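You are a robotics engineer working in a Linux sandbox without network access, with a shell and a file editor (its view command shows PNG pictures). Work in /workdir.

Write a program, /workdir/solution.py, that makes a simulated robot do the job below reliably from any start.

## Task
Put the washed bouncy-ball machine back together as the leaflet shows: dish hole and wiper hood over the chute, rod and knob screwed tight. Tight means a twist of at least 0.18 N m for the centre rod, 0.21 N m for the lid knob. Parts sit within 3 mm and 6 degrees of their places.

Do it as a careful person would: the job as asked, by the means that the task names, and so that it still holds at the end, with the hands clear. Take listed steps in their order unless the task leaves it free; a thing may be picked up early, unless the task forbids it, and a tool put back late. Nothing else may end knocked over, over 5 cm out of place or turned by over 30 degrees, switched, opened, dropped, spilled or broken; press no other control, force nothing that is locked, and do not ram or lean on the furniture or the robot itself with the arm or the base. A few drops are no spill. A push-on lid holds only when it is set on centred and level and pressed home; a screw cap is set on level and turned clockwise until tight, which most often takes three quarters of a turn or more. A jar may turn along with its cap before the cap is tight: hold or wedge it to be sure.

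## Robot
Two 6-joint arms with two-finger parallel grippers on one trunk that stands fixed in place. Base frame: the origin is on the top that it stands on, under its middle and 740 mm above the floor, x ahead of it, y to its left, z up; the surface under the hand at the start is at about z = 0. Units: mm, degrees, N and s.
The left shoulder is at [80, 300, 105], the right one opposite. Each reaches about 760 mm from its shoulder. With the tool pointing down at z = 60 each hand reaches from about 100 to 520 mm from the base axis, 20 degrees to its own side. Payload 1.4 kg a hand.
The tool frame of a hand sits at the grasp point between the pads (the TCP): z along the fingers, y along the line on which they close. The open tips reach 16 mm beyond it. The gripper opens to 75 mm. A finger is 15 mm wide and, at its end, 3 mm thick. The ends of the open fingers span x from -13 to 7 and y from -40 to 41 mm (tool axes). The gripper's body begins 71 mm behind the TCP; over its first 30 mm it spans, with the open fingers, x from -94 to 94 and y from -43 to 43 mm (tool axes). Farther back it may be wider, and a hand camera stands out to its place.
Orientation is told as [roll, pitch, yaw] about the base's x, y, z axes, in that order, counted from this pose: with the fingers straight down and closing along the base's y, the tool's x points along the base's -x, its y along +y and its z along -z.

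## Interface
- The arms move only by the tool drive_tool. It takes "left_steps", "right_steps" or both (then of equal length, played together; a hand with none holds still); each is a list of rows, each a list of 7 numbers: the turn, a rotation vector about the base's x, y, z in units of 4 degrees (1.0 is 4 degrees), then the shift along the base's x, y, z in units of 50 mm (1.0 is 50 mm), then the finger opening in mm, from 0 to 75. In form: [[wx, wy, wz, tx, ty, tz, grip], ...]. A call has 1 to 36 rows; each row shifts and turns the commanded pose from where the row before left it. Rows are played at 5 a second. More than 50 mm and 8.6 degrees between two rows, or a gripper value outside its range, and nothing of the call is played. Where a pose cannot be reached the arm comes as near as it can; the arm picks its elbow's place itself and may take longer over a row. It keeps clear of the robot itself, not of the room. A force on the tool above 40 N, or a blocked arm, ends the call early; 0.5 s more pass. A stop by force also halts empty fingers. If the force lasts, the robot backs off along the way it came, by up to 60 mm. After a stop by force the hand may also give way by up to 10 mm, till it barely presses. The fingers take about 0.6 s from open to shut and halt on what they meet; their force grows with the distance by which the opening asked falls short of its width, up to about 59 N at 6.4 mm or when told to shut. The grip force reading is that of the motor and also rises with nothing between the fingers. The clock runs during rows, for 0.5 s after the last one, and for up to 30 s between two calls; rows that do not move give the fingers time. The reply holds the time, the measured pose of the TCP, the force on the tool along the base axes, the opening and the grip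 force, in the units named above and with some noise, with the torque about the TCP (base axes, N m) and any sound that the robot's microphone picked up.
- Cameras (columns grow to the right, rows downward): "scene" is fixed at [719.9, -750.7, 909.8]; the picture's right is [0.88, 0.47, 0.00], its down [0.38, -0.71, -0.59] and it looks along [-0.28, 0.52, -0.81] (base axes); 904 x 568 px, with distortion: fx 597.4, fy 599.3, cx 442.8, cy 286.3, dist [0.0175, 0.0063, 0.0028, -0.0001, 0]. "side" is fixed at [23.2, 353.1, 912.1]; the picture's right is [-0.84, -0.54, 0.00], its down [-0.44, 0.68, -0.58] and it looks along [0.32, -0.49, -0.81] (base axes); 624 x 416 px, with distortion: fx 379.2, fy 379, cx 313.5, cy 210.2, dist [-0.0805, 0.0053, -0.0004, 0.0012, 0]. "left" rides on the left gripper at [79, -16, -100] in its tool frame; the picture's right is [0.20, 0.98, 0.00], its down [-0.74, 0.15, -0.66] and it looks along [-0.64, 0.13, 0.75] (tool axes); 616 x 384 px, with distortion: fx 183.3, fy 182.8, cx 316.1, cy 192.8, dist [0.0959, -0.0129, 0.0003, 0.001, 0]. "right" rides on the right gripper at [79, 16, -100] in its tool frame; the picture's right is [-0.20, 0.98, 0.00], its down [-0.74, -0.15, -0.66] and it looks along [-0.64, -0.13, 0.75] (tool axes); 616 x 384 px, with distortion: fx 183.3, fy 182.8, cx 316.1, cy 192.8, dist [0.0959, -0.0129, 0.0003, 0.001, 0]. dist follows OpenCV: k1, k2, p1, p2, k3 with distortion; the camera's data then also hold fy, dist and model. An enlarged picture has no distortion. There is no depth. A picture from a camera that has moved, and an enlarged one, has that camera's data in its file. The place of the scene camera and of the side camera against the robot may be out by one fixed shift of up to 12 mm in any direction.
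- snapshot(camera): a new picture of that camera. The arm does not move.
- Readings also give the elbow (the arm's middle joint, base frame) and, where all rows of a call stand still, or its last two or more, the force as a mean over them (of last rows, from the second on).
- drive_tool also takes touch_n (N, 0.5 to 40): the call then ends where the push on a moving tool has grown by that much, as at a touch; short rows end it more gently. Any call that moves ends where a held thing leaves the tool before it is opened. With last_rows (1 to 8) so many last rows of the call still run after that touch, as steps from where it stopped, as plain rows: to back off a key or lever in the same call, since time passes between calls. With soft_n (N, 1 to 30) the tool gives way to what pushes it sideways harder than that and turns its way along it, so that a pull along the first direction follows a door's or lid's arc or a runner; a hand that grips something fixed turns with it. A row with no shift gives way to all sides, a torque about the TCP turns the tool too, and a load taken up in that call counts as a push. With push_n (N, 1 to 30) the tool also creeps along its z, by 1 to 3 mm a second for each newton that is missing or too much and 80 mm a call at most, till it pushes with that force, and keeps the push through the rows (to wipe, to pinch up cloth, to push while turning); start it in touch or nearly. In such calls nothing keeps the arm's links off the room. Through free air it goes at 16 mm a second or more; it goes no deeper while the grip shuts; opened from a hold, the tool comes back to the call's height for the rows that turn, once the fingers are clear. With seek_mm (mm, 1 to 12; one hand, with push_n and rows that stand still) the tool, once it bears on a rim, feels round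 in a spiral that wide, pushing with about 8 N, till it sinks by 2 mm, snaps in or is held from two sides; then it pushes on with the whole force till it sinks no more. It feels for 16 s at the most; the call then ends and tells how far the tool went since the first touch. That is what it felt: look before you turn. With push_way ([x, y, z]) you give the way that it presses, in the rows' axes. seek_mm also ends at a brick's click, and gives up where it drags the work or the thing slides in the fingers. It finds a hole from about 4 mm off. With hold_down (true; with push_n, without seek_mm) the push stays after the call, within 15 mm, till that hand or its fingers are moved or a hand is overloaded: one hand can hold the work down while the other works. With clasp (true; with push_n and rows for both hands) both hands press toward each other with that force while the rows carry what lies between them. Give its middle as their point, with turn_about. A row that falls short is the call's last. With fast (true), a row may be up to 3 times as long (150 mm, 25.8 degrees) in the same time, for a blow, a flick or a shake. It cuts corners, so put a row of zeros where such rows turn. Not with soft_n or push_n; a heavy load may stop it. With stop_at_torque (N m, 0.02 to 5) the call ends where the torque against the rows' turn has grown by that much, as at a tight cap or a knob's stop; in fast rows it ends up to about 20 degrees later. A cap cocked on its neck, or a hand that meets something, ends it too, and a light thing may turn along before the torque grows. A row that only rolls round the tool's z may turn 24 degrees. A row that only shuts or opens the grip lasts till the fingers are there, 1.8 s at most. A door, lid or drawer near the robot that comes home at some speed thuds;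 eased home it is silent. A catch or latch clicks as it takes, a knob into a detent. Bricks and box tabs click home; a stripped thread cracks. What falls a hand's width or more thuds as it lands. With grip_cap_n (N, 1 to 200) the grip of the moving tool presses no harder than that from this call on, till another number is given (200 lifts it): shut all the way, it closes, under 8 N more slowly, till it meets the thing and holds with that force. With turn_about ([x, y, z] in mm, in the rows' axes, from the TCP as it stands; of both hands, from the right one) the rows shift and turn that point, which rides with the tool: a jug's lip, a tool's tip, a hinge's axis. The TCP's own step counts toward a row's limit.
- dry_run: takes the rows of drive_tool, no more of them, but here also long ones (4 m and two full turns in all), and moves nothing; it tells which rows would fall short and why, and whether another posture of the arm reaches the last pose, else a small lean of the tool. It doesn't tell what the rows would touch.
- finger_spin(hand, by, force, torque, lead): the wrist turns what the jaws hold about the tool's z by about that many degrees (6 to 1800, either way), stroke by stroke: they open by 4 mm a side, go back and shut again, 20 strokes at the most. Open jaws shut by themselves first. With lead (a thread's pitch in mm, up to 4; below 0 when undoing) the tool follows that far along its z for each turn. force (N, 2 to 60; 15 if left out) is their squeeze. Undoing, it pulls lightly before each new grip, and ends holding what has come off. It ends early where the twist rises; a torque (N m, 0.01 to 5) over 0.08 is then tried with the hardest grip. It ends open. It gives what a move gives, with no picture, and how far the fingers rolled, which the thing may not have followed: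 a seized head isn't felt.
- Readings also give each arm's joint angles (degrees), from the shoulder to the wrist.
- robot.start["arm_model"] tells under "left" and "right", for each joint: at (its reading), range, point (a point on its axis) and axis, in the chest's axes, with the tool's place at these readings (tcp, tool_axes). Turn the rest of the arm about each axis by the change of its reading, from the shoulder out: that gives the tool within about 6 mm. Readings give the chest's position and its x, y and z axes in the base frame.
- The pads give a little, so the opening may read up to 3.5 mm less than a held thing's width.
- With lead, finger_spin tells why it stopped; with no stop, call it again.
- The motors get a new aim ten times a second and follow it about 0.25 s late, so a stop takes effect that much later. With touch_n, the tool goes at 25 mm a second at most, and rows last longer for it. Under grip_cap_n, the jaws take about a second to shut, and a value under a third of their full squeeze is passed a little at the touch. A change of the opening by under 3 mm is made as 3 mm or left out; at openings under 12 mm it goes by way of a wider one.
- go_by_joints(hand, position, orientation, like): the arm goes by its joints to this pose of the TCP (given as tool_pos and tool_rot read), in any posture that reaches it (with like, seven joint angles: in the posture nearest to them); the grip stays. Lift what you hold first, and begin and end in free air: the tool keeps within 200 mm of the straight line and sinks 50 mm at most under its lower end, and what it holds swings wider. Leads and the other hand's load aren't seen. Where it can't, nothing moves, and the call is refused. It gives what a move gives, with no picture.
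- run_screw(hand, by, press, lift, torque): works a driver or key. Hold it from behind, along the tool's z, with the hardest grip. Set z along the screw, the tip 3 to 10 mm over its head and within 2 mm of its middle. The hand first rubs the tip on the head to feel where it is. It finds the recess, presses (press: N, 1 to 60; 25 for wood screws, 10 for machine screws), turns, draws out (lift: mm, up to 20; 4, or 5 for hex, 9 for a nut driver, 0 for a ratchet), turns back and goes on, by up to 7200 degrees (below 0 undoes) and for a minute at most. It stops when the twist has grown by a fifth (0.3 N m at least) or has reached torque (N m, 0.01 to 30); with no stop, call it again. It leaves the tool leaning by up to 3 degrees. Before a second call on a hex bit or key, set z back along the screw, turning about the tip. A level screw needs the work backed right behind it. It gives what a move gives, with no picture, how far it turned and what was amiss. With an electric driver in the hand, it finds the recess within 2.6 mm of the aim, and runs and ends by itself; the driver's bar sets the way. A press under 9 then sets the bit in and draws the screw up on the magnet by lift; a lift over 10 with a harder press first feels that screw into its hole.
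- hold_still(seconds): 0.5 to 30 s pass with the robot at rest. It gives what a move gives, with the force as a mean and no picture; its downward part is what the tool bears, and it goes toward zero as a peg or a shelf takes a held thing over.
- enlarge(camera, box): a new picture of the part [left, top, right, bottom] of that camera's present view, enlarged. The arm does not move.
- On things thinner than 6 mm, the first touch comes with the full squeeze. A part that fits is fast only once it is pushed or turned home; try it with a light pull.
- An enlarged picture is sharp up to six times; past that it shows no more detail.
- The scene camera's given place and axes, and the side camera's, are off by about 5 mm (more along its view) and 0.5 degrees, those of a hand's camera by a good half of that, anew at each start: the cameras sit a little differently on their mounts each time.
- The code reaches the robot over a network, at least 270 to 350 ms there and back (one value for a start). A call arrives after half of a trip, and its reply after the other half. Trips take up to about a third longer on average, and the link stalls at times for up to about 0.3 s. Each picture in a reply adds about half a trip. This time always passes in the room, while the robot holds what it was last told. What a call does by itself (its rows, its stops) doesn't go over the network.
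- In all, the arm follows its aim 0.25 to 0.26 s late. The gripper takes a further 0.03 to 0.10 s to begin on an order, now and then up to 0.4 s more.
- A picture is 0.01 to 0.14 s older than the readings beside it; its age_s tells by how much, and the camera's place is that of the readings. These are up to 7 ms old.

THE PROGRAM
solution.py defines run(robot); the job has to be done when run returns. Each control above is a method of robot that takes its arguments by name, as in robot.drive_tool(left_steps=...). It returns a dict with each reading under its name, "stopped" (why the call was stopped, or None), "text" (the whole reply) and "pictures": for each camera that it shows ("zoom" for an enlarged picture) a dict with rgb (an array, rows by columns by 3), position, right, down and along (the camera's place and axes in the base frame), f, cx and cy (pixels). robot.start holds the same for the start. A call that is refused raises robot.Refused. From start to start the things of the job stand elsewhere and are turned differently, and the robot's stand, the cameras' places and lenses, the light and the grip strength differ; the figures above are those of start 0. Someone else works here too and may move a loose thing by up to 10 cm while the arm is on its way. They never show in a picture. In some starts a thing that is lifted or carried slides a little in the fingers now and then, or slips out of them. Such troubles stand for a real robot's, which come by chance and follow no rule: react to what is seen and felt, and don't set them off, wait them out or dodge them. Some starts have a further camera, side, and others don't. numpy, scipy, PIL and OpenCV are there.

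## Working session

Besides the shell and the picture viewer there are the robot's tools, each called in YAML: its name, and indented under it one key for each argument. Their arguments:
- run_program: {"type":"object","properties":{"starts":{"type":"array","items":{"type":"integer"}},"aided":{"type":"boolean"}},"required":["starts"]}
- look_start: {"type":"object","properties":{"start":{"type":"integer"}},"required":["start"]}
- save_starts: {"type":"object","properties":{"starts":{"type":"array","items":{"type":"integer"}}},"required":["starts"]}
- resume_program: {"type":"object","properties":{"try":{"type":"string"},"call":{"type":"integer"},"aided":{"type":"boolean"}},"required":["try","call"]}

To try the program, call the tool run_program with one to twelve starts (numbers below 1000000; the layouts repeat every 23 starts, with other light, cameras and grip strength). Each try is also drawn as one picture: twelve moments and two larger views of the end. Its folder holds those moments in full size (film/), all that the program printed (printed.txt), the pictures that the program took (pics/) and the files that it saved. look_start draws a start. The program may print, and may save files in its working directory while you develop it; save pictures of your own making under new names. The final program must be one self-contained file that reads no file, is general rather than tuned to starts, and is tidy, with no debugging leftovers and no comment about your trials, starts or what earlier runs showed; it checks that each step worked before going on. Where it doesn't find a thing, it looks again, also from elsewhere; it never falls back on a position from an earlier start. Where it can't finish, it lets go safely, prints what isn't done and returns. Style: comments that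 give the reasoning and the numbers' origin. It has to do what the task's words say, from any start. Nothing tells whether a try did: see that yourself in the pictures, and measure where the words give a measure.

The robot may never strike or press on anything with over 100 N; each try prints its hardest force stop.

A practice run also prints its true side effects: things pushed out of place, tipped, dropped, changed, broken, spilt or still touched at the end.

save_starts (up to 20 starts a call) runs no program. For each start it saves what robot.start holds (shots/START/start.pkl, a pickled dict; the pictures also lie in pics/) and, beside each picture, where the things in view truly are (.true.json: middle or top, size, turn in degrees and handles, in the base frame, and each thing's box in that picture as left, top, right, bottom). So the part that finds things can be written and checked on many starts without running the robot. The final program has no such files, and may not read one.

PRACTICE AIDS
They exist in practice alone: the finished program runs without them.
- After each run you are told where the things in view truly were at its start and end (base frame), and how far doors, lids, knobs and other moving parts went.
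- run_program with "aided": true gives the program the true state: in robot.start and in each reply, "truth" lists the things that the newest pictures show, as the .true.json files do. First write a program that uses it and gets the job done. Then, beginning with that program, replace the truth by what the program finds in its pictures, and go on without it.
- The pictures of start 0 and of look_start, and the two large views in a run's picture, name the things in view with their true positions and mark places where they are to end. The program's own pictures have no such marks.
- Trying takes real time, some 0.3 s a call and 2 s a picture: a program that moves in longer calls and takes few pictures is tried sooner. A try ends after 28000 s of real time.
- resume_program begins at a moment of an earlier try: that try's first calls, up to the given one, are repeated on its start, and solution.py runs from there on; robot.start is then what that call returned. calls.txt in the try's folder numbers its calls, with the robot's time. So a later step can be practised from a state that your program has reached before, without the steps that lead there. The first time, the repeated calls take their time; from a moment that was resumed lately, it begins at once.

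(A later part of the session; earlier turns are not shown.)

```bash
cd /workdir; cat src/k_job.py
```

```text
# ---------------------------------------------------------------- the job

DETOUR = 4  # setting a part down on the way counts as much as a few awkward grasps
EASY = 22  # what all the carries cost at the least


class Stuck(Trouble):
    """There is no way to do a step from where things stand."""


class Job(Finder):
    def __init__(self, robot):
        super().__init__(robot)
        self.shunned = {}  # extra cost of grasps that have failed
        self.tight = []  # the screws that are done
        self.rehearsed = None  # where the foot stood when it was last found good enough

    # ---- planning

    def stand(self, part, T, things, **way):
        space = functools.lru_cache(None)(lambda side, opening: self.space(side, opening, things))
        return Stand(part, T, {side: self.belief.linkage(side) for side in SIDES}, space, **way)

    def seat_stand(self, part, foot, things):
        return self.stand(part, foot @ part.seat, things, lift=part.over, sweep=FIRST_TURN if part.tight else 0, opening="loose")

    def lift_for(self, part):
        """How far a part has to go straight up from where it is to come free."""
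        at = self.belief.pose(part.name, "foot")[:3, 3] - part.seat[:3, 3]
        top = part.over - at[2] if norm(at[:2]) < 40 else LIFT - self.belief.pose(part.name)[2, 3]
        return max(top, 5.0)

    def grasp_costs(self, part):
        return {side: np.array([g.cost + self.shunned.get((part.name, side, i), 0) for i, g in enumerate(part.grasps)])
                for side in SIDES}

    def take_off(self, part, things):
        """Where a part stands (None if it is in the hand), and what each grasp has cost once it is lifted."""
        own = self.grasp_costs(part)
        if self.held:
            return None, {side: np.where((np.arange(len(own[side])) == self.held.g) & self.holds(side), own[side], np.inf)
                          for side in SIDES}
        here = self.stand(part, self.belief.pose(part.name), things, lift=self.lift_for(part))
        return here, {side: own[side] + cost for side, cost in here.costs().items()}

    def plan(self, part):
        """The next carry: to the seat, or first to a spot on the table from where that is easier."""
        things = self.things([part.name])
        here, before = self.take_off(part, things)
        seat = self.seat_stand(part, self.belief.pose("foot"), things)
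        best, end = seat.choose(before), seat
        limit = best[0] - DETOUR if best else np.inf
        if limit > 0:
            own, ways = self.grasp_costs(part), []
            after = {side: own[side] + cost for side, cost in seat.costs().items()}
            for cost, T in self.free_spots(part, things):
                spot = self.stand(part, T, things)
                bound = sum(min((c[side] + spot.least(side)).min() for side in SIDES) for c in (before, after))
                ways.append((cost + bound, cost, spot))
            for bound, cost, spot in sorted(ways, key=first)[:120]:
                if bound >= limit - 0.3:
                    break
                there = spot.choose(before, limit - cost)
                onward = there and spot.choose(after, limit - cost - there[0])
                if onward:
                    limit = cost + there[0] + onward[0]
                    best, end = (limit + DETOUR, *there[1:]), spot
        if best is None:
            raise Stuck("no grasp reaches both the %s and its seat" % part.name)
        return Leg(part, *best, here and here.place(*best[1:]), end.place(*best[1:]), None if end is seat else end.T)

    def to_come(self):
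        return [part for part in PARTS.values() if part.name not in self.machine]

    def rehearse(self, foot):
        """What the carries to come would cost with the foot at that pose, played through on a copy."""
        twin, total = copy.copy(self), 0.0
        twin.belief, twin.machine, twin.held = self.belief.copy(), list(self.machine), None
        twin.belief.value["foot"] = foot
        for part in self.to_come():
            try:
                total += twin.plan(part).cost
            except Stuck:
                total += 100
            twin.belief.add(part.name, raised(part.seat, -part.thread), np.eye(6), "foot")
            twin.machine.append(part.name)
        return total

    def plan_foot(self):
        """A carry of the foot to where its seats are much easier to reach, or None."""
        part, limit = PARTS["foot"], self.rehearse(self.belief.pose("foot")) - 3 * DETOUR
        if limit < EASY:
            return None
        things, ways, best = self.things(self.machine), [], None
        here, before = self.take_off(part, things)
        for cost, T in self.free_spots(part, things):
            # The seats beside the post and the highest one are the hard ones.
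            for hard in (PARTS["globe"], PARTS["chute"], PARTS["cup"]):
                way = cost < np.inf and self.seat_stand(hard, T, {**things, "foot": (part.shape, T, 0)}).choose(self.grasp_costs(hard))
                cost += way[0] if way else np.inf
            ways.append((cost + norm(T[:3, 3] - here.T[:3, 3]) / 100, T))
        tried = 0
        for cost, T in sorted(ways, key=first):
            spot = self.stand(part, T, things)
            there = cost < np.inf and tried < 5 and spot.choose(before)
            if not there:
                continue
            grasp = part.grasps[there[2]]
            space = Space(self.belief.linkage(there[1]), things, grasp.width, load=(part.shape, inv(grasp.T)))
            if space.level_way(here.T, T) is not None:
                cost, tried = there[0] + self.rehearse(T), tried + 1
                if cost < limit:
                    limit, best = cost, Leg(part, *there, here.place(*there[1:]), spot.place(*there[1:]), T)
        return best

    def plan_screw(self, part):
        """The grip for turning a screw, and the longest stroke that it allows. On a thin shaft the pads would slip."""
        thick = np.array([g.width > 20 for g in part.grasps])
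        own = {side: np.where(thick, cost, np.inf) for side, cost in self.grasp_costs(part).items()}
        T, ways = raised(self.belief.pose("foot") @ part.seat, -part.thread), []
        for sweep in (120, 90, 65, 45, 30):
            stand = self.stand(part, T, self.things([part.name]), lift=part.thread, sweep=sweep)
            best = stand.choose(own)
            if best:
                ways.append((best[0] + 200 / sweep, Leg(part, *best, stand.place(*best[1:]), sweep=sweep)))
        if not ways:
            raise Stuck("no grip can turn the " + part.name)
        return min(ways, key=first)[1]

    def plan_aside(self):
        """The easiest way to set down what is in the hand."""
        part, best = self.held.part, None
        things = self.things(self.group(part.name))
        before = self.take_off(part, things)[1]
        for cost, T in self.free_spots(part, things):
            spot, cost = self.stand(part, T, things), cost + norm((T - self.belief.pose(part.name))[:2, 3]) / 200
            there = spot.choose(before, best.cost - cost if best else np.inf)
            if there:
                best = Leg(part, cost + there[0], *there[1:], None, spot.place(*there[1:]), T)
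        if best is None:
            raise Stuck("no room to set down the " + part.name)
        return best

    def next_leg(self):
        """What to do next, in the leaflet's order; None when all is done."""
        if self.held and self.held.name == "foot":
            return self.plan_aside()
        foot = self.belief.pose("foot")
        # With the body on it, the machine is too heavy for a hand.
        if not self.held and "body" not in self.machine and (self.rehearsed is None or norm(twist_to(self.rehearsed, foot)) > 20):
            leg = self.plan_foot()
            if leg:
                return leg
            self.rehearsed = foot
        for part in PARTS.values():
            if part.name not in self.machine:
                try:
                    return self.plan(part)
                except Stuck:
                    if not self.held:
                        raise
                    return self.plan_aside()
            if part.tight and part.name not in self.tight:
                return self.plan_screw(part)
        return None

    def free_spots(self, part, things):
        """(cost, pose) of places to set a part down: between where things stood, so surely on the table."""
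        grid = np.stack(np.meshgrid(np.arange(120, 560, 12), np.arange(-450, 451, 12), [10.0]), -1)
        room = -self.table.distance(grid) + 80
        for shape, T, pad in {**FIXTURES, **things}.values():
            room = np.minimum(room, Hull(apply(T, shape.corners) * [1, 1, 100] - 100 * UP).distance(grid) - pad)
        rim = part.shape.corners[ConvexHull(part.shape.corners[:, :2]).vertices]
        rim = np.vstack([rim + t * (np.roll(rim, 1, 0) - rim) for t in np.arange(0, 1, 4 / max(len(rim) * 0.5, 16))])
        X, spots = grid.reshape(-1, 3) * [1, 1, 0], []
        for yaw in range(0, 360 // part.fold, 30):
            under = (X[:, None] + np.vstack([[0, 0, 0], apply(flat(0, 0, 0, yaw), rim)]) - grid[0, 0, 0])[..., :2] / 12
            gap = cv2.remap(np.float32(room[..., 0]), np.float32(under), None, cv2.INTER_LINEAR, borderMode=cv2.BORDER_REPLICATE).min(1)
            gap[(self.table.distance(X) > 0) | (room.ravel() < -part.shape.low[:2].max())] = 0
            while gap.max() > 8:
                i = gap.argmax()
                spots.append((max(0, 30 - gap[i]) / 15, flat(*X[i], yaw)))
                gap[np.linalg.norm(X - X[i], axis=1) < 60] = 0
        return spots

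    # ---- picking up and setting down

    def line_up(self, side, goal, look, within):
        """Looks and corrects till the tool is at goal(), within that many mm and degrees."""
        for attempt in range(6):
            look()
            miss = twist_to(self.belief.pose(side), goal())
            if max(norm(miss[:3]), norm(miss[3:5]), abs(miss[5]) - 2) < within + 0.35 * attempt:
                return
            # A short step sticks in the joints' friction; a hop and a slow descent don't.
            self.glide(side, raised(goal(), 7), goal(), pace=4)
        raise Trouble("the %s hand can't be lined up" % side)

    def pick(self, leg):
        part, name, side, grasp = leg.part, leg.name, leg.side, leg.grasp
        tool = lambda share: self.belief.pose(name) @ leg.take @ grasp.off(share)

        def look():
            if self.look(side, [name])[name] is False:
                raise Trouble("lost sight of the " + name)

        self.grip[side] = grasp.wide
        self.approach(side, lambda: tool(1), name)
        self.line_up(side, lambda: tool(1), look, 2.0)
        self.glide(side, tool(0), pace=5)
        self.line_up(side, lambda: tool(0), look, 1.6)
        self.set_grip(side, 0)
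        if not grasp.width - 4.5 < self.width(side) < grasp.width + 2.5:
            self.set_grip(side, grasp.wide)
            raise Trouble("missed the " + name)
        self.held, start, lift = leg, self.belief.pose(side), self.lift_for(part)
        self.belief.add(name, inv(grasp.T), np.diag(np.square([1.5, 2.5, 2.5, 1.5, 0.6, 1.5])), side)
        self.glide(side, start, raised(start, lift))
        self.look(side, [name])

    def let_go(self, opening):
        """Hands the part's weight over to what it stands on, so that the hand doesn't spring up, and opens."""
        side, self.held = self.held.side, None
        self.glide(side, self.belief.pose(side), free=False)
        self.set_grip(side, opening)

    def withdraw(self, leg):
        self.glide(leg.side, self.belief.pose(leg.side) @ inv(leg.grasp.T) @ leg.grasp.off(1), pace=6)

    def put_down(self, leg):
        name, side = leg.name, leg.side
        tool = lambda h: raised(leg.spot, h) @ leg.put @ inv(self.belief.value[name])
        # The foot is so heavy that it would swing in the fingers if it were tilted on the way.
        level = self.space(side, self.width(side)).level_way(self.belief.pose(name), leg.spot) if name == "foot" else None
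        if level is None:
            self.approach(side, lambda: tool(LIFT), None)
        elif self.move(side, [level]):
            raise Trouble("the %s hand was stopped with the foot" % side)
        self.look(side, [name])
        self.glide(side, tool(LIFT), tool(14))
        self.lower(leg, tool, 14, -12)
        T = self.belief.pose(name)
        self.let_go(leg.grasp.wide)
        self.belief.add(name, flat(*T[:2, 3], 0, yaw_of(T)), spread(0.03, 3, 5, 0.1))
        if name == "foot":
            self.rehearsed = leg.spot
        self.withdraw(leg)
        self.look(side, self.group(name))

    # ---- putting in

    def height(self, leg, tool):
        """How far the held part is above where tool(0) would put it."""
        part = self.belief.value[leg.name]
        return ((self.belief.pose(leg.side) - tool(0)) @ part)[2, 3]

    def lower(self, leg, tool, start, end):
        """Goes down in short steps, since a soft wrist slides off what it is pressed on. Tells if it got there."""
        for h in np.linspace(start, end, int(np.ceil((start - end) / 4.5)) + 1)[1:]:
            self.move(leg.side, [self.joints(leg.side, np.array([tool(h + 2), tool(h)]))], free=False)
            if self.height(leg, tool) > h + 5:
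                return False
        return True

    def sway(self, leg, T, radius, sink):
        """Circles round the tool pose T, pressing straight down just so hard that a free part would sink that far."""
        side, part = leg.side, self.belief.value[leg.name]
        q = self.joints(side, T)
        soft = ((self.aim_for(side, q) - self.aim_for(side, q, 1.0)) @ part)[2, 3]
        t = np.arange(1, 25) / 24
        size, a = np.sin(np.pi * t), 6 * np.pi * t
        way = [twisted(T, s * np.array([0, 0, 1.5 * np.sin(0.6 * b), radius * np.cos(b), radius * np.sin(b), 0]), (T @ part)[:3, 3])
               for s, b in zip(size, a)]
        self.move(side, [[q, q], self.joints(side, np.array(way))], free=False, press=min(sink / soft, leg.part.weight + 4))

    def watch(self, leg, h, slip):
        """A look at the held part and the machine, either of which may have slipped by about that much."""
        belief, name = self.belief, leg.name
        belief.blur(name, spread(slip, slip, 0.7 * slip, 0.7 * slip))
        belief.blur("foot", spread(0.05, slip, slip, 0.05))
        seat = belief.pose("foot") @ leg.part.seat
        X = np.vstack([self.around([name], leg.side), apply(seat, leg.part.shape.corners),
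                       *(seat[:3, 3] + d for d in np.vstack([np.eye(3), -np.eye(3)]) * 45)])
        there = self.look(leg.side, [name] + self.machine, X)
        if there["foot"] is False or there[name] is False:
            raise Trouble("lost sight of the " + (name if there["foot"] else "machine"))

    def insert(self, leg):
        part, name, side = leg.part, leg.name, leg.side
        seat = lambda h: self.belief.pose("foot") @ raised(part.seat, h) @ leg.put
        tool = lambda h: seat(h) @ inv(self.belief.value[name])
        self.approach(side, lambda: tool(part.over), "foot")
        self.watch(leg, part.over, 1.0)
        self.glide(side, tool(part.over))
        for attempt in range(4):
            h = part.gates[0] + 5
            self.glide(side, tool(h + 7), tool(h), pace=6)
            self.line_up(side, lambda: tool(h), lambda: self.watch(leg, h, 0.3), 0.7)
            for goal in [gate + 5 for gate in part.gates[1:]] + [-3]:
                while not self.lower(leg, tool, h, goal) and self.height(leg, tool) > 2:
                    h = self.height(leg, tool)
                    self.sway(leg, tool(h), 3.5, 8)
                    if self.height(leg, tool) > h - 2:
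                        break
                    h = self.height(leg, tool)
                h = self.height(leg, tool)
                if h > goal + 6:
                    break
                if goal < 0:
                    self.sway(leg, tool(max(h, 0)), 1.5, 14)
                self.watch(leg, h, 0.6)
            miss = twist_to(seat(0), self.belief.pose(name))
            if norm(miss[3:5]) < 2.5 and abs(miss[5]) < 2 and norm(miss[:3]) < 3.5:
                return miss
            self.glide(side, raised(self.belief.pose(side), 6), tool(part.gates[0] + 14), pace=5, free=False)
            self.watch(leg, h, 1.5)
        raise Trouble("the %s doesn't go in" % name)

    def swing(self, side, T, axis, start, end, **options):
        """Turns the tool pose T clockwise about an upright axis, from one angle to the other."""
        angles = start + (end - start) * ease(int(abs(end - start) / 4) + 3)
        return self.move(side, [self.joints(side, np.array([twisted(T, np.r_[-a * UP, 0, 0, 0], axis) for a in angles]))],
                         free=False, **options)

    def release(self, leg):
        part, name, side = leg.part, leg.name, leg.side
        if part.tight:
            self.swing(side, self.belief.pose(side), self.belief.pose(name)[:3, 3], 0, FIRST_TURN, press=part.weight + 1)
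        self.belief.attach(name, "foot")
        self.let_go(leg.grasp.loose)
        self.belief.blur(name, spread(1.2, 1.5, 0.8, 1))
        self.machine.append(name)
        self.withdraw(leg)
        self.rise(side, name)
        for camera in self.cameras(side):
            if self.look(camera, self.machine)[name] and self.seated(part):
                return
        self.machine.remove(name)
        self.belief.attach(name, None)
        raise Trouble("the %s didn't stay in its place" % name)

    def seated(self, part):
        """Is it within the task's 3 mm and 6 degrees, with something to spare for the error of looking?"""
        miss = twist_to(part.seat, self.belief.pose(part.name, "foot"))
        return (norm(miss[3:5]) < 2.5 and abs(miss[5]) < 2.2 and norm(miss[:2]) < 3.5
                and (part.fold == ROUND or abs(wrap(yaw_of(self.belief.pose(part.name, "foot")), 360 / part.fold)) < 5))

    # ---- screwing

    def tighten(self, leg):
        part, name, side, grasp, sweep = leg.part, leg.name, leg.side, leg.grasp, leg.sweep
        axis = lambda: self.belief.pose(name)[:3, 3]
        tool = lambda share=0: pose(self.belief.pose("foot")[:3, :3], axis()) @ leg.take @ grasp.off(share)

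        def look():
            self.belief.blur(name, spread(0.05, 0, 0.05, 0.4))
            self.belief.blur("foot", spread(0.02, 0.5, 0.3, 0.02))
            if self.look(side, self.machine, axis() + 70 * np.vstack([np.eye(3), -np.eye(3)]))["foot"] is False:
                raise Trouble("lost sight of the machine")

        self.grip[side] = grasp.wide
        self.approach(side, lambda: tool(1), "foot")
        self.line_up(side, lambda: tool(1), look, 2.0)
        self.glide(side, tool(), pace=5)
        self.line_up(side, tool, look, 1.5)
        firm = 0
        for turned in range(0, int(360 * (part.thread + 2) / PITCH), sweep):
            self.set_grip(side, 0)
            if abs(self.width(side) - grasp.width) > 4:
                raise Trouble("missed the " + name)
            # Near the thread's end the twist is read every few degrees. It reads up to 0.13 N m of mere friction.
            left = min(self.belief.value[name][2, 3] - part.seat[2, 3], -PITCH * turned / 360) + part.thread
            marks = np.linspace(0, sweep, 2 if left > 1.5 else sweep // 15 + 1)
            for start, end in zip(marks, marks[1:]):
                stopped = self.swing(side, tool(), axis(), start, end, stop_at_torque=0.6)
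                firm += self.wrench(side)[2] > part.tight + 0.13 or (left < 1.5 and "torque" in str(stopped))
                if stopped or firm == 3:
                    break
            self.set_grip(side, grasp.wide)
            self.swing(side, tool(), axis(), yaw_of(tool() @ inv(self.belief.pose(side))), 0)
            look()
            if firm == 3:
                self.tight.append(name)
                return self.withdraw(leg)
        raise Trouble("the %s doesn't get tight" % name)

    # ---- the steps, and what to do after a mishap

    def back_out(self, leg):
        """Takes the hand, with its load if it still has one, away from what it was working on."""
        name, side = leg.name, leg.side
        if self.held and self.width(side) < max(0.7, leg.grasp.width - 5):
            self.held = None
            self.forget(name)
        if self.held:
            self.glide(side, raised(self.belief.pose(side), self.lift_for(leg.part)), pace=5, free=False)
        else:
            if self.grip[side] == 0:
                self.set_grip(side, leg.grasp.loose)
            if self.space(side, self.grip[side]).gap(self.belief.q[side]) < 15:
                self.withdraw(leg)

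    def fell_in(self, side, part):
        """A part that was lost right over its seat may lie in it or on its rim. Tells if it does."""
        name, T = part.name, self.belief.pose(part.name, "foot")
        for camera in self.cameras(side) if norm((T - part.seat)[:2, 3]) < 25 else []:
            view, fits = self.photo(camera, self.around(self.machine, camera) + UP * part.shape.high[2] / 2), []
            for h in (0, *part.gates):
                guess = self.placed(name, np.eye(4))
                guess.add(name, flat(*part.seat[:2, 3], part.seat[2, 3] + h, yaw_of(T)), spread(3, 4, 3, 3), "foot")
                trial, scores, _ = self.judge(guess, view, self.machine + [name])
                fits.append((scores.get(name, 0), trial))
            score, belief = max(fits, key=first)
            if score > FOUND + 0.1:  # the seat's own edges may pass for some of the part's
                self.belief = belief
                if self.seated(part):
                    self.machine.append(name)
                else:
                    belief.attach(name, None)
                return True
        return False

    def recover(self, leg):
        name, side = leg.name, leg.side
        self.shunned[name, side, leg.g] = self.shunned.get((name, side, leg.g), 0) + 2
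        for step in (lambda: self.back_out(leg), lambda: self.rise(side)):
            with contextlib.suppress(Trouble):
                step()
        if self.held:
            self.jolt(self.belief, name, 2)
            self.look(side, [name])
        elif name not in self.machine and not (name in self.belief.shapes and self.confirm(side, name)):
            if not self.fell_in(side, leg.part):
                self.find(side, name)
        if "foot" not in self.belief.shapes or self.belief.parent["foot"] is None and self.confirm(side, "foot") is False:
            self.find(side, "foot")

    def carry_out(self, leg):
        self.park(SIDES[leg.side == "left"])
        if leg.sweep:
            return self.tighten(leg)
        if not self.held:
            self.pick(leg)
        self.held = leg
        if leg.spot is not None:
            return self.put_down(leg)
        self.insert(leg)
        self.release(leg)

    def assemble(self):
        mishaps = dict.fromkeys(PARTS, 0)
        for leg in iter(self.next_leg, None):
            try:
                self.carry_out(leg)
                mishaps[leg.name] += 0.5  # so that setting down and picking up can't go on for ever
            except Moved:
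                mishaps[leg.name] += 0.5
            except Trouble:
                mishaps[leg.name] += 1
                self.recover(leg)
            if mishaps[leg.name] > 10:
                raise Trouble("the %s doesn't get to its place" % leg.name)

    def clear_off(self):
        """Sets down what is still in the hand, and takes both hands away."""
        for _ in range(3):
            with contextlib.suppress(Trouble):
                if self.held:
                    self.carry_out(self.plan_aside())
        for side in SIDES:
            with contextlib.suppress(Trouble):
                self.park(side)


def run(robot):
    job = Job(robot)
    try:
        job.survey()
        job.assemble()
    except Trouble as trouble:
        print("Stopped:", trouble)
    job.clear_off()
    undone = [part.name for part in PARTS.values() if part.name not in (job.tight if part.tight else job.machine)]
    print("Not done: " + ", ".join(undone) if undone else "The machine is together, with rod and knob tight.")
```

```bash
cd /workdir; cat src/a_geo.py src/b_kin.py src/c_shape.py src/d_parts.py
```

```text
import contextlib
import copy
import functools
import itertools

import cv2
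import numpy as np
from scipy.linalg import block_diag
from scipy.spatial import ConvexHull
from scipy.spatial.transform import Rotation

UP = np.array([0.0, 0.0, 1.0])


# ---------------------------------------------------------------- poses
# A pose is a 4 x 4 matrix in mm. A twist is [turn (degrees), shift (mm)].

def pose(R=None, p=(0, 0, 0)):
    T = np.eye(4)
    if R is not None:
        T[:3, :3] = R
    T[:3, 3] = p
    return T


def turn(w):
    """Rotation matrix of a rotation vector in degrees."""
    return cv2.Rodrigues(np.radians(np.asarray(w, float)))[0]


def turn_of(R):
    return np.degrees(Rotation.from_matrix(R).as_rotvec())


def flat(x, y, z=0.0, yaw=0.0):
    return pose(turn([0, 0, yaw]), (x, y, z))


def inv(T):
    return pose(T[:3, :3].T, -T[:3, :3].T @ T[:3, 3])


def apply(T, X):
    return np.asarray(X, float) @ T[:3, :3].T + T[:3, 3]


def shifted(T, v):
    return pose(T[:3, :3], T[:3, 3] + v)


def raised(T, dz):
    return shifted(T, UP * dz)


def twisted(T, d, about=None):
    """T after the twist d (base axes) about a point, by default its own origin."""
    c = T[:3, 3] if about is None else np.asarray(about, float)
    R = turn(d[:3])
    return pose(R @ T[:3, :3], R @ (T[:3, 3] - c) + c + d[3:])


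def twist_to(A, B):
    """The twist about A's origin that takes A to B."""
    return np.r_[turn_of(B[:3, :3] @ A[:3, :3].T), B[:3, 3] - A[:3, 3]]


def yaw_of(T):
    return np.degrees(np.arctan2(T[1, 0] - T[0, 1], T[0, 0] + T[1, 1]))


def tilt_of(T):
    return np.degrees(np.arccos(np.clip(T[2, 2], -1, 1)))


def wrap(a, period=360.0):
    return (a + period / 2) % period - period / 2


def norm(v):
    return float(np.linalg.norm(v))


def unit(v):
    return v / np.maximum(np.linalg.norm(v, axis=-1, keepdims=True), 1e-9)


# ---------------------------------------------------------------- arm kinematics
# Link sizes as worked out from robot.start["arm_model"]. The six joints are counted in the
# right arm's sense; the left arm reports its 1st, 5th and 6th joint mirrored.

SIDES = ("left", "right")
BASE = {"left": np.array([60.0, 300.0, 105.0]), "right": np.array([60.0, -300.0, 105.0])}
SHOULDER_OUT, UPPER, FORE, FORE_OFF, WRIST, HAND, TCP_OFF = 20.0, 264.0, 245.0, 60.0, 74.0, 166.3, 44.0
JOINT_RANGE = {"right": np.array([[-148, -88, 2, -88, -88, -118], [173, 118, 175, 88, 88, 118]], float),
               "left": np.array([[-173, -88, 2, -88, -88, -118], [148, 118, 175, 88, 88, 118]], float)}
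SOFT = np.repeat([0.72, 5.73], 3)  # degrees per N m, from the joints' lag against the force readings
TOOL_DOWN = np.diag([-1.0, 1.0, -1.0])


def tool_of(side, reading):
    R = Rotation.from_euler("xyz", reading[side + "_tool_rot"], degrees=True).as_matrix()
    return pose(R @ TOOL_DOWN, reading[side + "_tool_pos"])


def chain(side, q):
    """Frames (7, ..., 4, 4) of the six links, each with its origin on its joint, and of the tool."""
    q = np.radians(np.asarray(q, float))
    steps = ((2, BASE[side]), (1, (SHOULDER_OUT, 0, 0)), (1, (0, 0, UPPER)),
             (1, (-FORE_OFF, 0, FORE)), (0, (0, 0, WRIST)), (2, (0, 0, 0)))
    T, frames = np.eye(4), []
    for k, (axis, place) in enumerate(steps):
        i, j = (axis + 1) % 3, (axis + 2) % 3
        step = np.tile(pose(p=place), q.shape[:-1] + (1, 1))
        step[..., i, i] = step[..., j, j] = np.cos(q[..., k])
        step[..., j, i] = np.sin(q[..., k])
        step[..., i, j] = -step[..., j, i]
        T = T @ step
        frames.append(T)
    return np.array(frames + [T @ pose(p=(TCP_OFF, 0, HAND))])


def jacobian(side, q):
    """The tool's twist for a degree of each joint."""
    frames = chain(side, q)
    axes = frames[np.arange(6), :3, [2, 1, 1, 1, 0, 2]]
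    return np.vstack([axes.T, np.radians(np.cross(axes, frames[6, :3, 3] - frames[:6, :3, 3])).T])


def give(side, q, wrench):
    """Degrees by which the soft joints yield to a torque and force (N m, N) at the TCP."""
    return SOFT * (jacobian(side, q).T @ (wrench * np.repeat([1, np.degrees(1e-3)], 3)))


def gravity(side, q):
    """Rough torque (N m) of the arm's weight on each joint; it only shapes the sag that is learnt."""
    frames = chain(side, q)
    axes = frames[np.arange(6), :3, [2, 1, 1, 1, 0, 2]]
    torque = np.zeros(6)
    for link, at, kg in ((1, (0, 0, 132), 1.4), (2, (-50, 0, 130), 1.0), (3, (-30, 0, 50), 0.45),
                         (4, (0, 0, 10), 0.4), (5, (9, 0, 76), 0.7)):
        moment = np.cross(apply(frames[link], at) - frames[:6, :3, 3], -9.81e-3 * kg * UP)
        torque[:link + 1] += (axes * moment).sum(1)[:link + 1]
    return torque


def solve_joints(side, T, offset=0.0):
    """Joint readings for tool poses (..., 4, 4), elbow up, and the least room to a joint's end."""
    x, z = T[..., :3, 0], T[..., :3, 2]
    w = T[..., :3, 3] - TCP_OFF * x - HAND * z - BASE[side]
    q1 = np.arctan2(w[..., 1], w[..., 0])
    c, s = np.cos(q1), np.sin(q1)
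    ahead, across = (lambda v: c * v[..., 0] + s * v[..., 1]), (lambda v: c * v[..., 1] - s * v[..., 0])
    pitch = np.arctan2(ahead(z), z[..., 2]) % (2 * np.pi)
    q5 = -np.arcsin(np.clip(across(z), -1, 1))
    q6 = np.arctan2(across(x), across(T[..., :3, 1]))
    r = ahead(w) - SHOULDER_OUT - WRIST * np.sin(pitch)
    h = w[..., 2] - WRIST * np.cos(pitch)
    fore = np.hypot(FORE, FORE_OFF)
    cos_bend = (r * r + h * h - UPPER ** 2 - fore ** 2) / (2 * UPPER * fore)
    bend = np.arccos(np.clip(cos_bend, -1, 1))
    q2 = np.arctan2(r, h) - np.arctan2(fore * np.sin(bend), UPPER + fore * np.cos(bend))
    q3 = bend + np.arctan2(FORE_OFF, FORE)
    q = np.degrees(np.stack([q1, q2, q3, pitch - q2 - q3, q5, q6], -1)) - offset
    low, high = JOINT_RANGE[side]
    room = np.minimum(q - low, high - q).min(-1)
    # A nearly straight elbow counts as a joint's end as well.
    room = np.minimum(room, np.degrees(bend) - 18)
    return q, np.where(np.abs(cos_bend) < 1, room, -90.0)


class Linkage:
    """An arm as it truly stands: its base displaced, and each joint off its reading by an offset."""

    def __init__(self, side, base=np.eye(4), offset=0.0):
        self.side, self.base, self.offset = side, base, offset

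    def frames(self, q):
        return self.base @ chain(self.side, q + self.offset)

    def joints(self, T):
        return solve_joints(self.side, inv(self.base) @ T, self.offset)


# ---------------------------------------------------------------- solids and shapes
# A shape is a union of convex hulls and lathed solids. It gives three things: its edges (to
# fit it to pictures), its triangles (to tell what hides what) and distances (to keep clear).

STEP = 1.5  # mm between the samples on an edge


class Hull:
    def __init__(self, corners):
        h = ConvexHull(np.array(corners, float))
        self.tris = h.points[h.simplices]
        self.planes = np.unique(h.equations.round(6), axis=0)
        self.cones, pts, tan = [], [], []
        for i, others in enumerate(h.neighbors):
            for k, j in enumerate(others):
                if i < j and h.equations[i, :3] @ h.equations[j, :3] < 0.999:
                    a, b = np.delete(self.tris[i], k, 0)
                    n = max(1, int(norm(b - a) / STEP))
                    pts.append(a + np.outer((np.arange(n) + 0.5) / n, b - a))
                    tan.append(np.tile(unit(b - a), (n, 1)))
        self.pts, self.tan = np.vstack(pts), np.vstack(tan)

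    def distance(self, X):
        return (X @ self.planes[:, :3].T + self.planes[:, 3]).max(-1)


def ring(r, z, at=(0, 0)):
    """Samples and tangents of a level circle."""
    a = np.linspace(0, 2 * np.pi, max(12, int(2 * np.pi * r / STEP)), endpoint=False)
    c, s = np.cos(a), np.sin(a)
    return np.c_[at[0] + r * c, at[1] + r * s, z + 0 * a], np.c_[-s, c, 0 * a]


class Lathe:
    """A closed outline of (radius, z) corners, turned about the z axis."""

    def __init__(self, outline):
        self.a = np.array(outline, float)
        self.b = np.roll(self.a, -1, 0)
        n = 32 if self.a[:, 0].max() > 25 else 14
        angles = np.linspace(0, 2 * np.pi, n + 1)
        rim = lambda r, z: np.c_[r * np.cos(angles), r * np.sin(angles), z + 0 * angles]
        tris, rings, self.cones = [], [], []
        for before, a, b in zip(np.roll(self.a, 1, 0), self.a, self.b):
            A, B = rim(*a), rim(*b)
            if a[0] > 0:
                tris.append(np.stack([A[:-1], A[1:], B[1:]], 1))
                if unit(a - before) @ unit(b - a) < 0.94:
                    rings.append(ring(*a))
            if b[0] > 0:
                tris.append(np.stack([A[:-1], B[1:], B[:-1]], 1))
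            if a[1] != b[1] and min(a[0], b[0]) > 0:
                self.cones.append((*a, *b))
        self.tris = np.vstack(tris)
        self.pts, self.tan = (np.vstack(part) for part in zip(*rings))

    def distance(self, X):
        p = np.stack([np.hypot(X[..., 0], X[..., 1]), X[..., 2]], -1)[..., None, :] - self.a
        e = self.b - self.a
        t = np.clip((p * e).sum(-1) / (e * e).sum(-1), 0, 1)
        d = np.linalg.norm(p - t[..., None] * e, axis=-1)[..., self.a[:, 0] + self.b[:, 0] > 0].min(-1)
        spans = (p[..., 1] > 0) != (p[..., 1] > e[:, 1])
        outward = p[..., 0] < e[:, 0] * p[..., 1] / np.where(e[:, 1] == 0, 1, e[:, 1])
        return np.where((spans & outward).sum(-1) % 2 == 1, -d, d)


def box(x0, x1, y0, y1, z0, z1):
    return Hull([(x, y, z) for x in (x0, x1) for y in (y0, y1) for z in (z0, z1)])


def prism(axis, outline, a, b):
    """A convex outline (in the two other axes, in their order) drawn out along an axis."""
    return Hull([np.insert(np.array(p, float), "xyz".index(axis), e) for p in outline for e in (a, b)])


class Shape:
    def __init__(self, solids, marks=(), clear=False):
        """marks: further (samples, tangents) that lie on the surface, such as the rims of holes."""
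        self.solids, self.clear = solids, clear
        self.tris = np.vstack([s.tris for s in solids])
        self.cones = [c for s in solids for c in s.cones]
        pts, tan = np.vstack([s.pts for s in solids]), np.vstack([s.tan for s in solids])
        # Where solids meet flush, the material fills half or all of a small circle round the edge.
        u = unit(np.cross(tan, [0.31, 0.57, 0.76]))
        v = np.cross(tan, u)
        angles = np.linspace(0.05, 0.05 + 2 * np.pi, 24, endpoint=False)
        filled = sum(self.distance(pts + 0.05 * (np.cos(a) * u + np.sin(a) * v)) < 0 for a in angles)
        real = (filled != 12) & (filled < 24)
        self.pts = np.vstack([pts[real]] + [m[0] for m in marks])
        self.tan = np.vstack([tan[real]] + [m[1] for m in marks])
        corners = self.tris.reshape(-1, 3)
        self.low, self.high = corners.min(0), corners.max(0)
        self.middle = (self.low + self.high) / 2
        self.radius = np.linalg.norm(corners - self.middle, axis=1).max()
        self.corners = corners[ConvexHull(corners).vertices]

    def distance(self, X):
        return np.min([s.distance(X) for s in self.solids], 0)

    def edges(self, eye):
        """Edge samples and tangents, with the outlines that round faces show to this eye."""
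        pts, tan = [self.pts], [self.tan]
        far, bearing = np.hypot(eye[0], eye[1]), np.arctan2(eye[1], eye[0])
        for r0, z0, r1, z1 in self.cones:
            reach = (r0 + (r1 - r0) * (eye[2] - z0) / (z1 - z0)) / max(far, 1e-6)
            n = int(np.hypot(r1 - r0, z1 - z0) / STEP)
            if abs(reach) < 1 and n > 0:
                for a in (bearing - np.arccos(reach), bearing + np.arccos(reach)):
                    A, B = (np.array([r * np.cos(a), r * np.sin(a), z]) for r, z in ((r0, z0), (r1, z1)))
                    pts.append(A + np.outer((np.arange(n) + 0.5) / n, B - A))
                    tan.append(np.tile(unit(B - A), (n, 1)))
        return np.vstack(pts), np.vstack(tan)


def hidden(X, eye, tris, slack=1.2):
    """Which points lie more than slack mm behind one of the triangles, seen from eye."""
    out = np.zeros(len(X), bool)
    if len(X) == 0 or len(tris) == 0:
        return out
    V = tris - eye
    det = np.linalg.det(V)
    V, det = V[np.abs(det) > 1], det[np.abs(det) > 1]
    # A ray meets a triangle where it is a mix of the rays to the corners with no negative share.
    rows = [(np.cross(V[:, (k + 1) % 3], V[:, (k + 2) % 3]) / det[:, None]).T.astype(np.float32) for k in range(3)]
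    D = X - eye
    D = (D - slack * unit(D)).astype(np.float32)
    for i in range(0, len(X), 256):
        a, b, c = (D[i:i + 256] @ m for m in rows)
        out[i:i + 256] = ((np.minimum(np.minimum(a, b), c) > 0) & (a + b + c > 1)).any(1)
    return out


def behind_balls(X, eye, balls):
    """Which points lie behind one of the balls (x, y, z, radius), seen from eye."""
    C, far = balls[:, :3] - eye, np.linalg.norm(X - eye, axis=1)
    along = unit(X - eye) @ C.T
    return (((C * C).sum(1) - along ** 2 < balls[:, 3] ** 2) & (along > 0) & (along < far[:, None])).any(1)


# ---------------------------------------------------------------- the machine's parts
# Sizes in mm, measured by fitting these outlines to enlarged pictures. Every part has its
# origin on the post's axis or in its own middle, level with its underside, and its front at -y.

def both(make):
    return [make(1), make(-1)]


def make_foot():
    # The plate's edges are rounded, so they show 0.6 mm inside its 140 x 156 x 12.
    solids = [box(-69.4, 69.4, -85.4, 69.4, 0.6, 11.4)]
    for sx in (1, -1):  # four tapered pegs, which go inside the body's corners
        solids += both(lambda sy: Hull([(sx * x, sy * y, z) for z, ends in (
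            (12, (40.1, 52.1)), (18, (40.1, 52.1)), (24, (42.6, 49.6))) for x in ends for y in ends]))
    fence = lambda at, out, top: [(at, 12), (at + 3 * out, 12), (at + 3 * out, top), (at + 2.1 * out, top)]
    solids += both(lambda s: prism("y", fence(28.6 * s, s, 19), 11.4, 46.6))  # the cup's frame
    solids += both(lambda s: prism("x", fence(29 + 14.6 * s, s, 19), -31.6, 31.6))
    solids += both(lambda s: prism("y", fence(19.6 * s, s, 19), -48, -16))  # the chute's rails and stops
    solids += both(lambda s: prism("x", fence(-44.6 + 32.5 * s, s, 19), -16, 16))
    return Shape(solids + make_post().solids)


def make_post():
    square = ((4.5, 141.5), (4.5, 149.4), (3.4, 153))
    return Shape([Lathe([(0, 12), (7, 12), (7, 139.8), (6.3, 141.5), (0, 141.5)]),
                  Hull([(x * w, y * w, z) for x in (1, -1) for y in (1, -1) for w, z in square]),
                  Lathe([(0, 153), (3, 153), (3, 163), (1.8, 164), (0, 164)])])


def make_cup():
    return Shape(both(lambda s: box(27.95 * s, 25.15 * s, -13.9, 13.9, 0, 35.8))
                 + both(lambda s: box(-27.95, 27.95, 13.9 * s, 11.1 * s, 0, 35.8))
                 + [box(-27.95, 27.95, -13.9, 13.9, 0, 3)])


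def make_chute():
    cheek = [(-32, 0), (32, 0), (32, 33), (-12.1, 33), (-32, 17.2)]
    return Shape(both(lambda s: prism("x", cheek, 19 * s, 16 * s))
                 + [prism("x", [(-32, 0), (32, 0), (32, 22), (-32, 3.2)], -16, 16), box(-16, 16, -32, -29.5, 0, 16.8)])


def make_body():
    a, b = 56, 52.6
    slot = lambda s: [(a * s, 43.8), (26 * s, 43.8), (26 * s, 95), (28 * s, 100), (a * s, 100)]
    door = lambda s: [(a * s, 43.8), (20.2 * s, 43.8), (20.2 * s, 4), (22.2 * s, 0), (a * s, 0)]
    return Shape(both(lambda s: box(a * s, b * s, -a, a, 0, 100))
                 + [box(-a, a, b, a, 0, 100), box(-30, 30, -a, -b, 36, 43.8)]
                 + both(lambda s: prism("y", slot(s), -a, -b)) + both(lambda s: prism("y", door(s), -a, -b)))


def make_mechanism():
    back = [(5.3, 0), (7.5, 0), (7.5, 53.9), (3.4, 53.9), (3.4, 5)]
    return Shape([box(-31, 31, -4.6, -1.1, 0, 53.9), box(-25.4, 25.4, -1.1, 3.4, 0.5, 53.9), prism("x", back, -31, 31),
                  box(-19.2, 19.2, -18.7, -13.8, 23, 30.6), box(-13.7, 13.7, -4.66, -4.6, 45.8, 49.6)]
                 + both(lambda s: box(16.1 * s, 24.9 * s, 7.5, 20, 0, 43.5)))


def make_dish():
    wall = [(52.4, 10.8), (61.5, 10.8), (61.5, 38), (59.2, 38), (58.5, 33), (58.5, 23.5), (52.4, 23.5)]
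    return Shape([box(-62, 62, -62, 62, 7.3, 10.8), box(-51, 51, -51, 51, 0, 7.3), Lathe(wall)],
                 [ring(7.5, 10.8), ring(14.4, 10.8, (0, -33))])


def make_wheel():
    return Shape([Lathe([(7.4, 0), (51.3, 0), (51.3, 12.1), (14, 12.1), (14, 23.8), (7.4, 23.8)])],
                 [ring(14.3, 12.1, at) for at in ((33, 0), (0, 33), (-33, 0))])


def make_wiper():
    hood = [(x * s, y) for s in (1, -1) for x, y in ((13, -13), (22, -20), (22, -44.2), (11.8, -49.2))]
    return Shape(both(lambda s: box(13 * s, 4.8 * s, -13, 13, 11, 23)) + both(lambda s: box(-13, 13, 13 * s, 4.8 * s, 11, 23))
                 + [prism("z", hood, 11, 13.8), box(-7.9, 7.9, 13, 40, 11, 13.8), box(-1.9, 1.9, 20, 39, 0, 11)]
                 + both(lambda s: box(18 * s, 22 * s, -43, -21, 0, 11)))


@functools.lru_cache(None)
def make_fingers(width):
    """Both fingers in the tool's frame. Sections: z, front x, back x, inner y, outer y."""
    cuts = ((16, 6.9, -3, -0.37, 2.97), (7, 7.1, -12, 0, 4.5), (-11.4, 7.35, -28.3, 0.71, 7.58),
            (-36, 7.47, -49.9, 2.4, 17.7), (-71, 7.5, -90, 3, 30))
    corners = lambda cuts, s: [(x, s * (y + width / 2), z) for z, *ends in cuts for x in ends[:2] for y in ends[2:]]
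    shape = Shape([Hull(corners(part, s)) for part in (cuts[:3], cuts[2:]) for s in (1, -1)])
    exact = shape.pts[:, 2] > -34  # farther back the outline is only good enough to tell what it hides
    shape.pts, shape.tan = shape.pts[exact], shape.tan[exact]
    return shape


SHAPES = {
    "foot": make_foot(), "cup": make_cup(), "chute": make_chute(), "body": make_body(),
    "mechanism": make_mechanism(), "dish": make_dish(), "wheel": make_wheel(), "wiper": make_wiper(),
    "rod": Shape([Lathe([(0, 0), (13, 0), (13, 16), (4, 19.3), (4, 113), (2.9, 115), (0, 115)])]),
    "globe": Shape([Lathe([(54.1, 0), (56.7, 0), (56.7, 100), (54.1, 100)])], clear=True),
    "lid": Shape([Lathe([(4.5, 0), (61.5, 0), (61.5, 9.5), (18, 19), (18, 30.7), (16.5, 32), (4.5, 32)])]),
    "knob": Shape([Lathe([(0, 0), (9, 0), (9, 5), (15.7, 5), (15.7, 17.3), (14.1, 20), (0, 20)])]),
    # Things to keep clear of. The leaflet is an A3 card that leans back by 30 degrees.
    "leaflet": Shape([prism("x", [(-96.9, 1.8), (-96, 1.3), (51.5, 259.4), (50.6, 259.9)], -210.4, 210.4)]),
    "jar": Shape([Lathe([(0, 0), (44.5, 0), (44.5, 110), (46.7, 110), (46.7, 121.6), (0, 121.6)])]),
}
WALL = Shape([box(-1500, 1500, 115, 400, 0, 900)])  # in the leaflet's frame: it stands at the back of the table
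```

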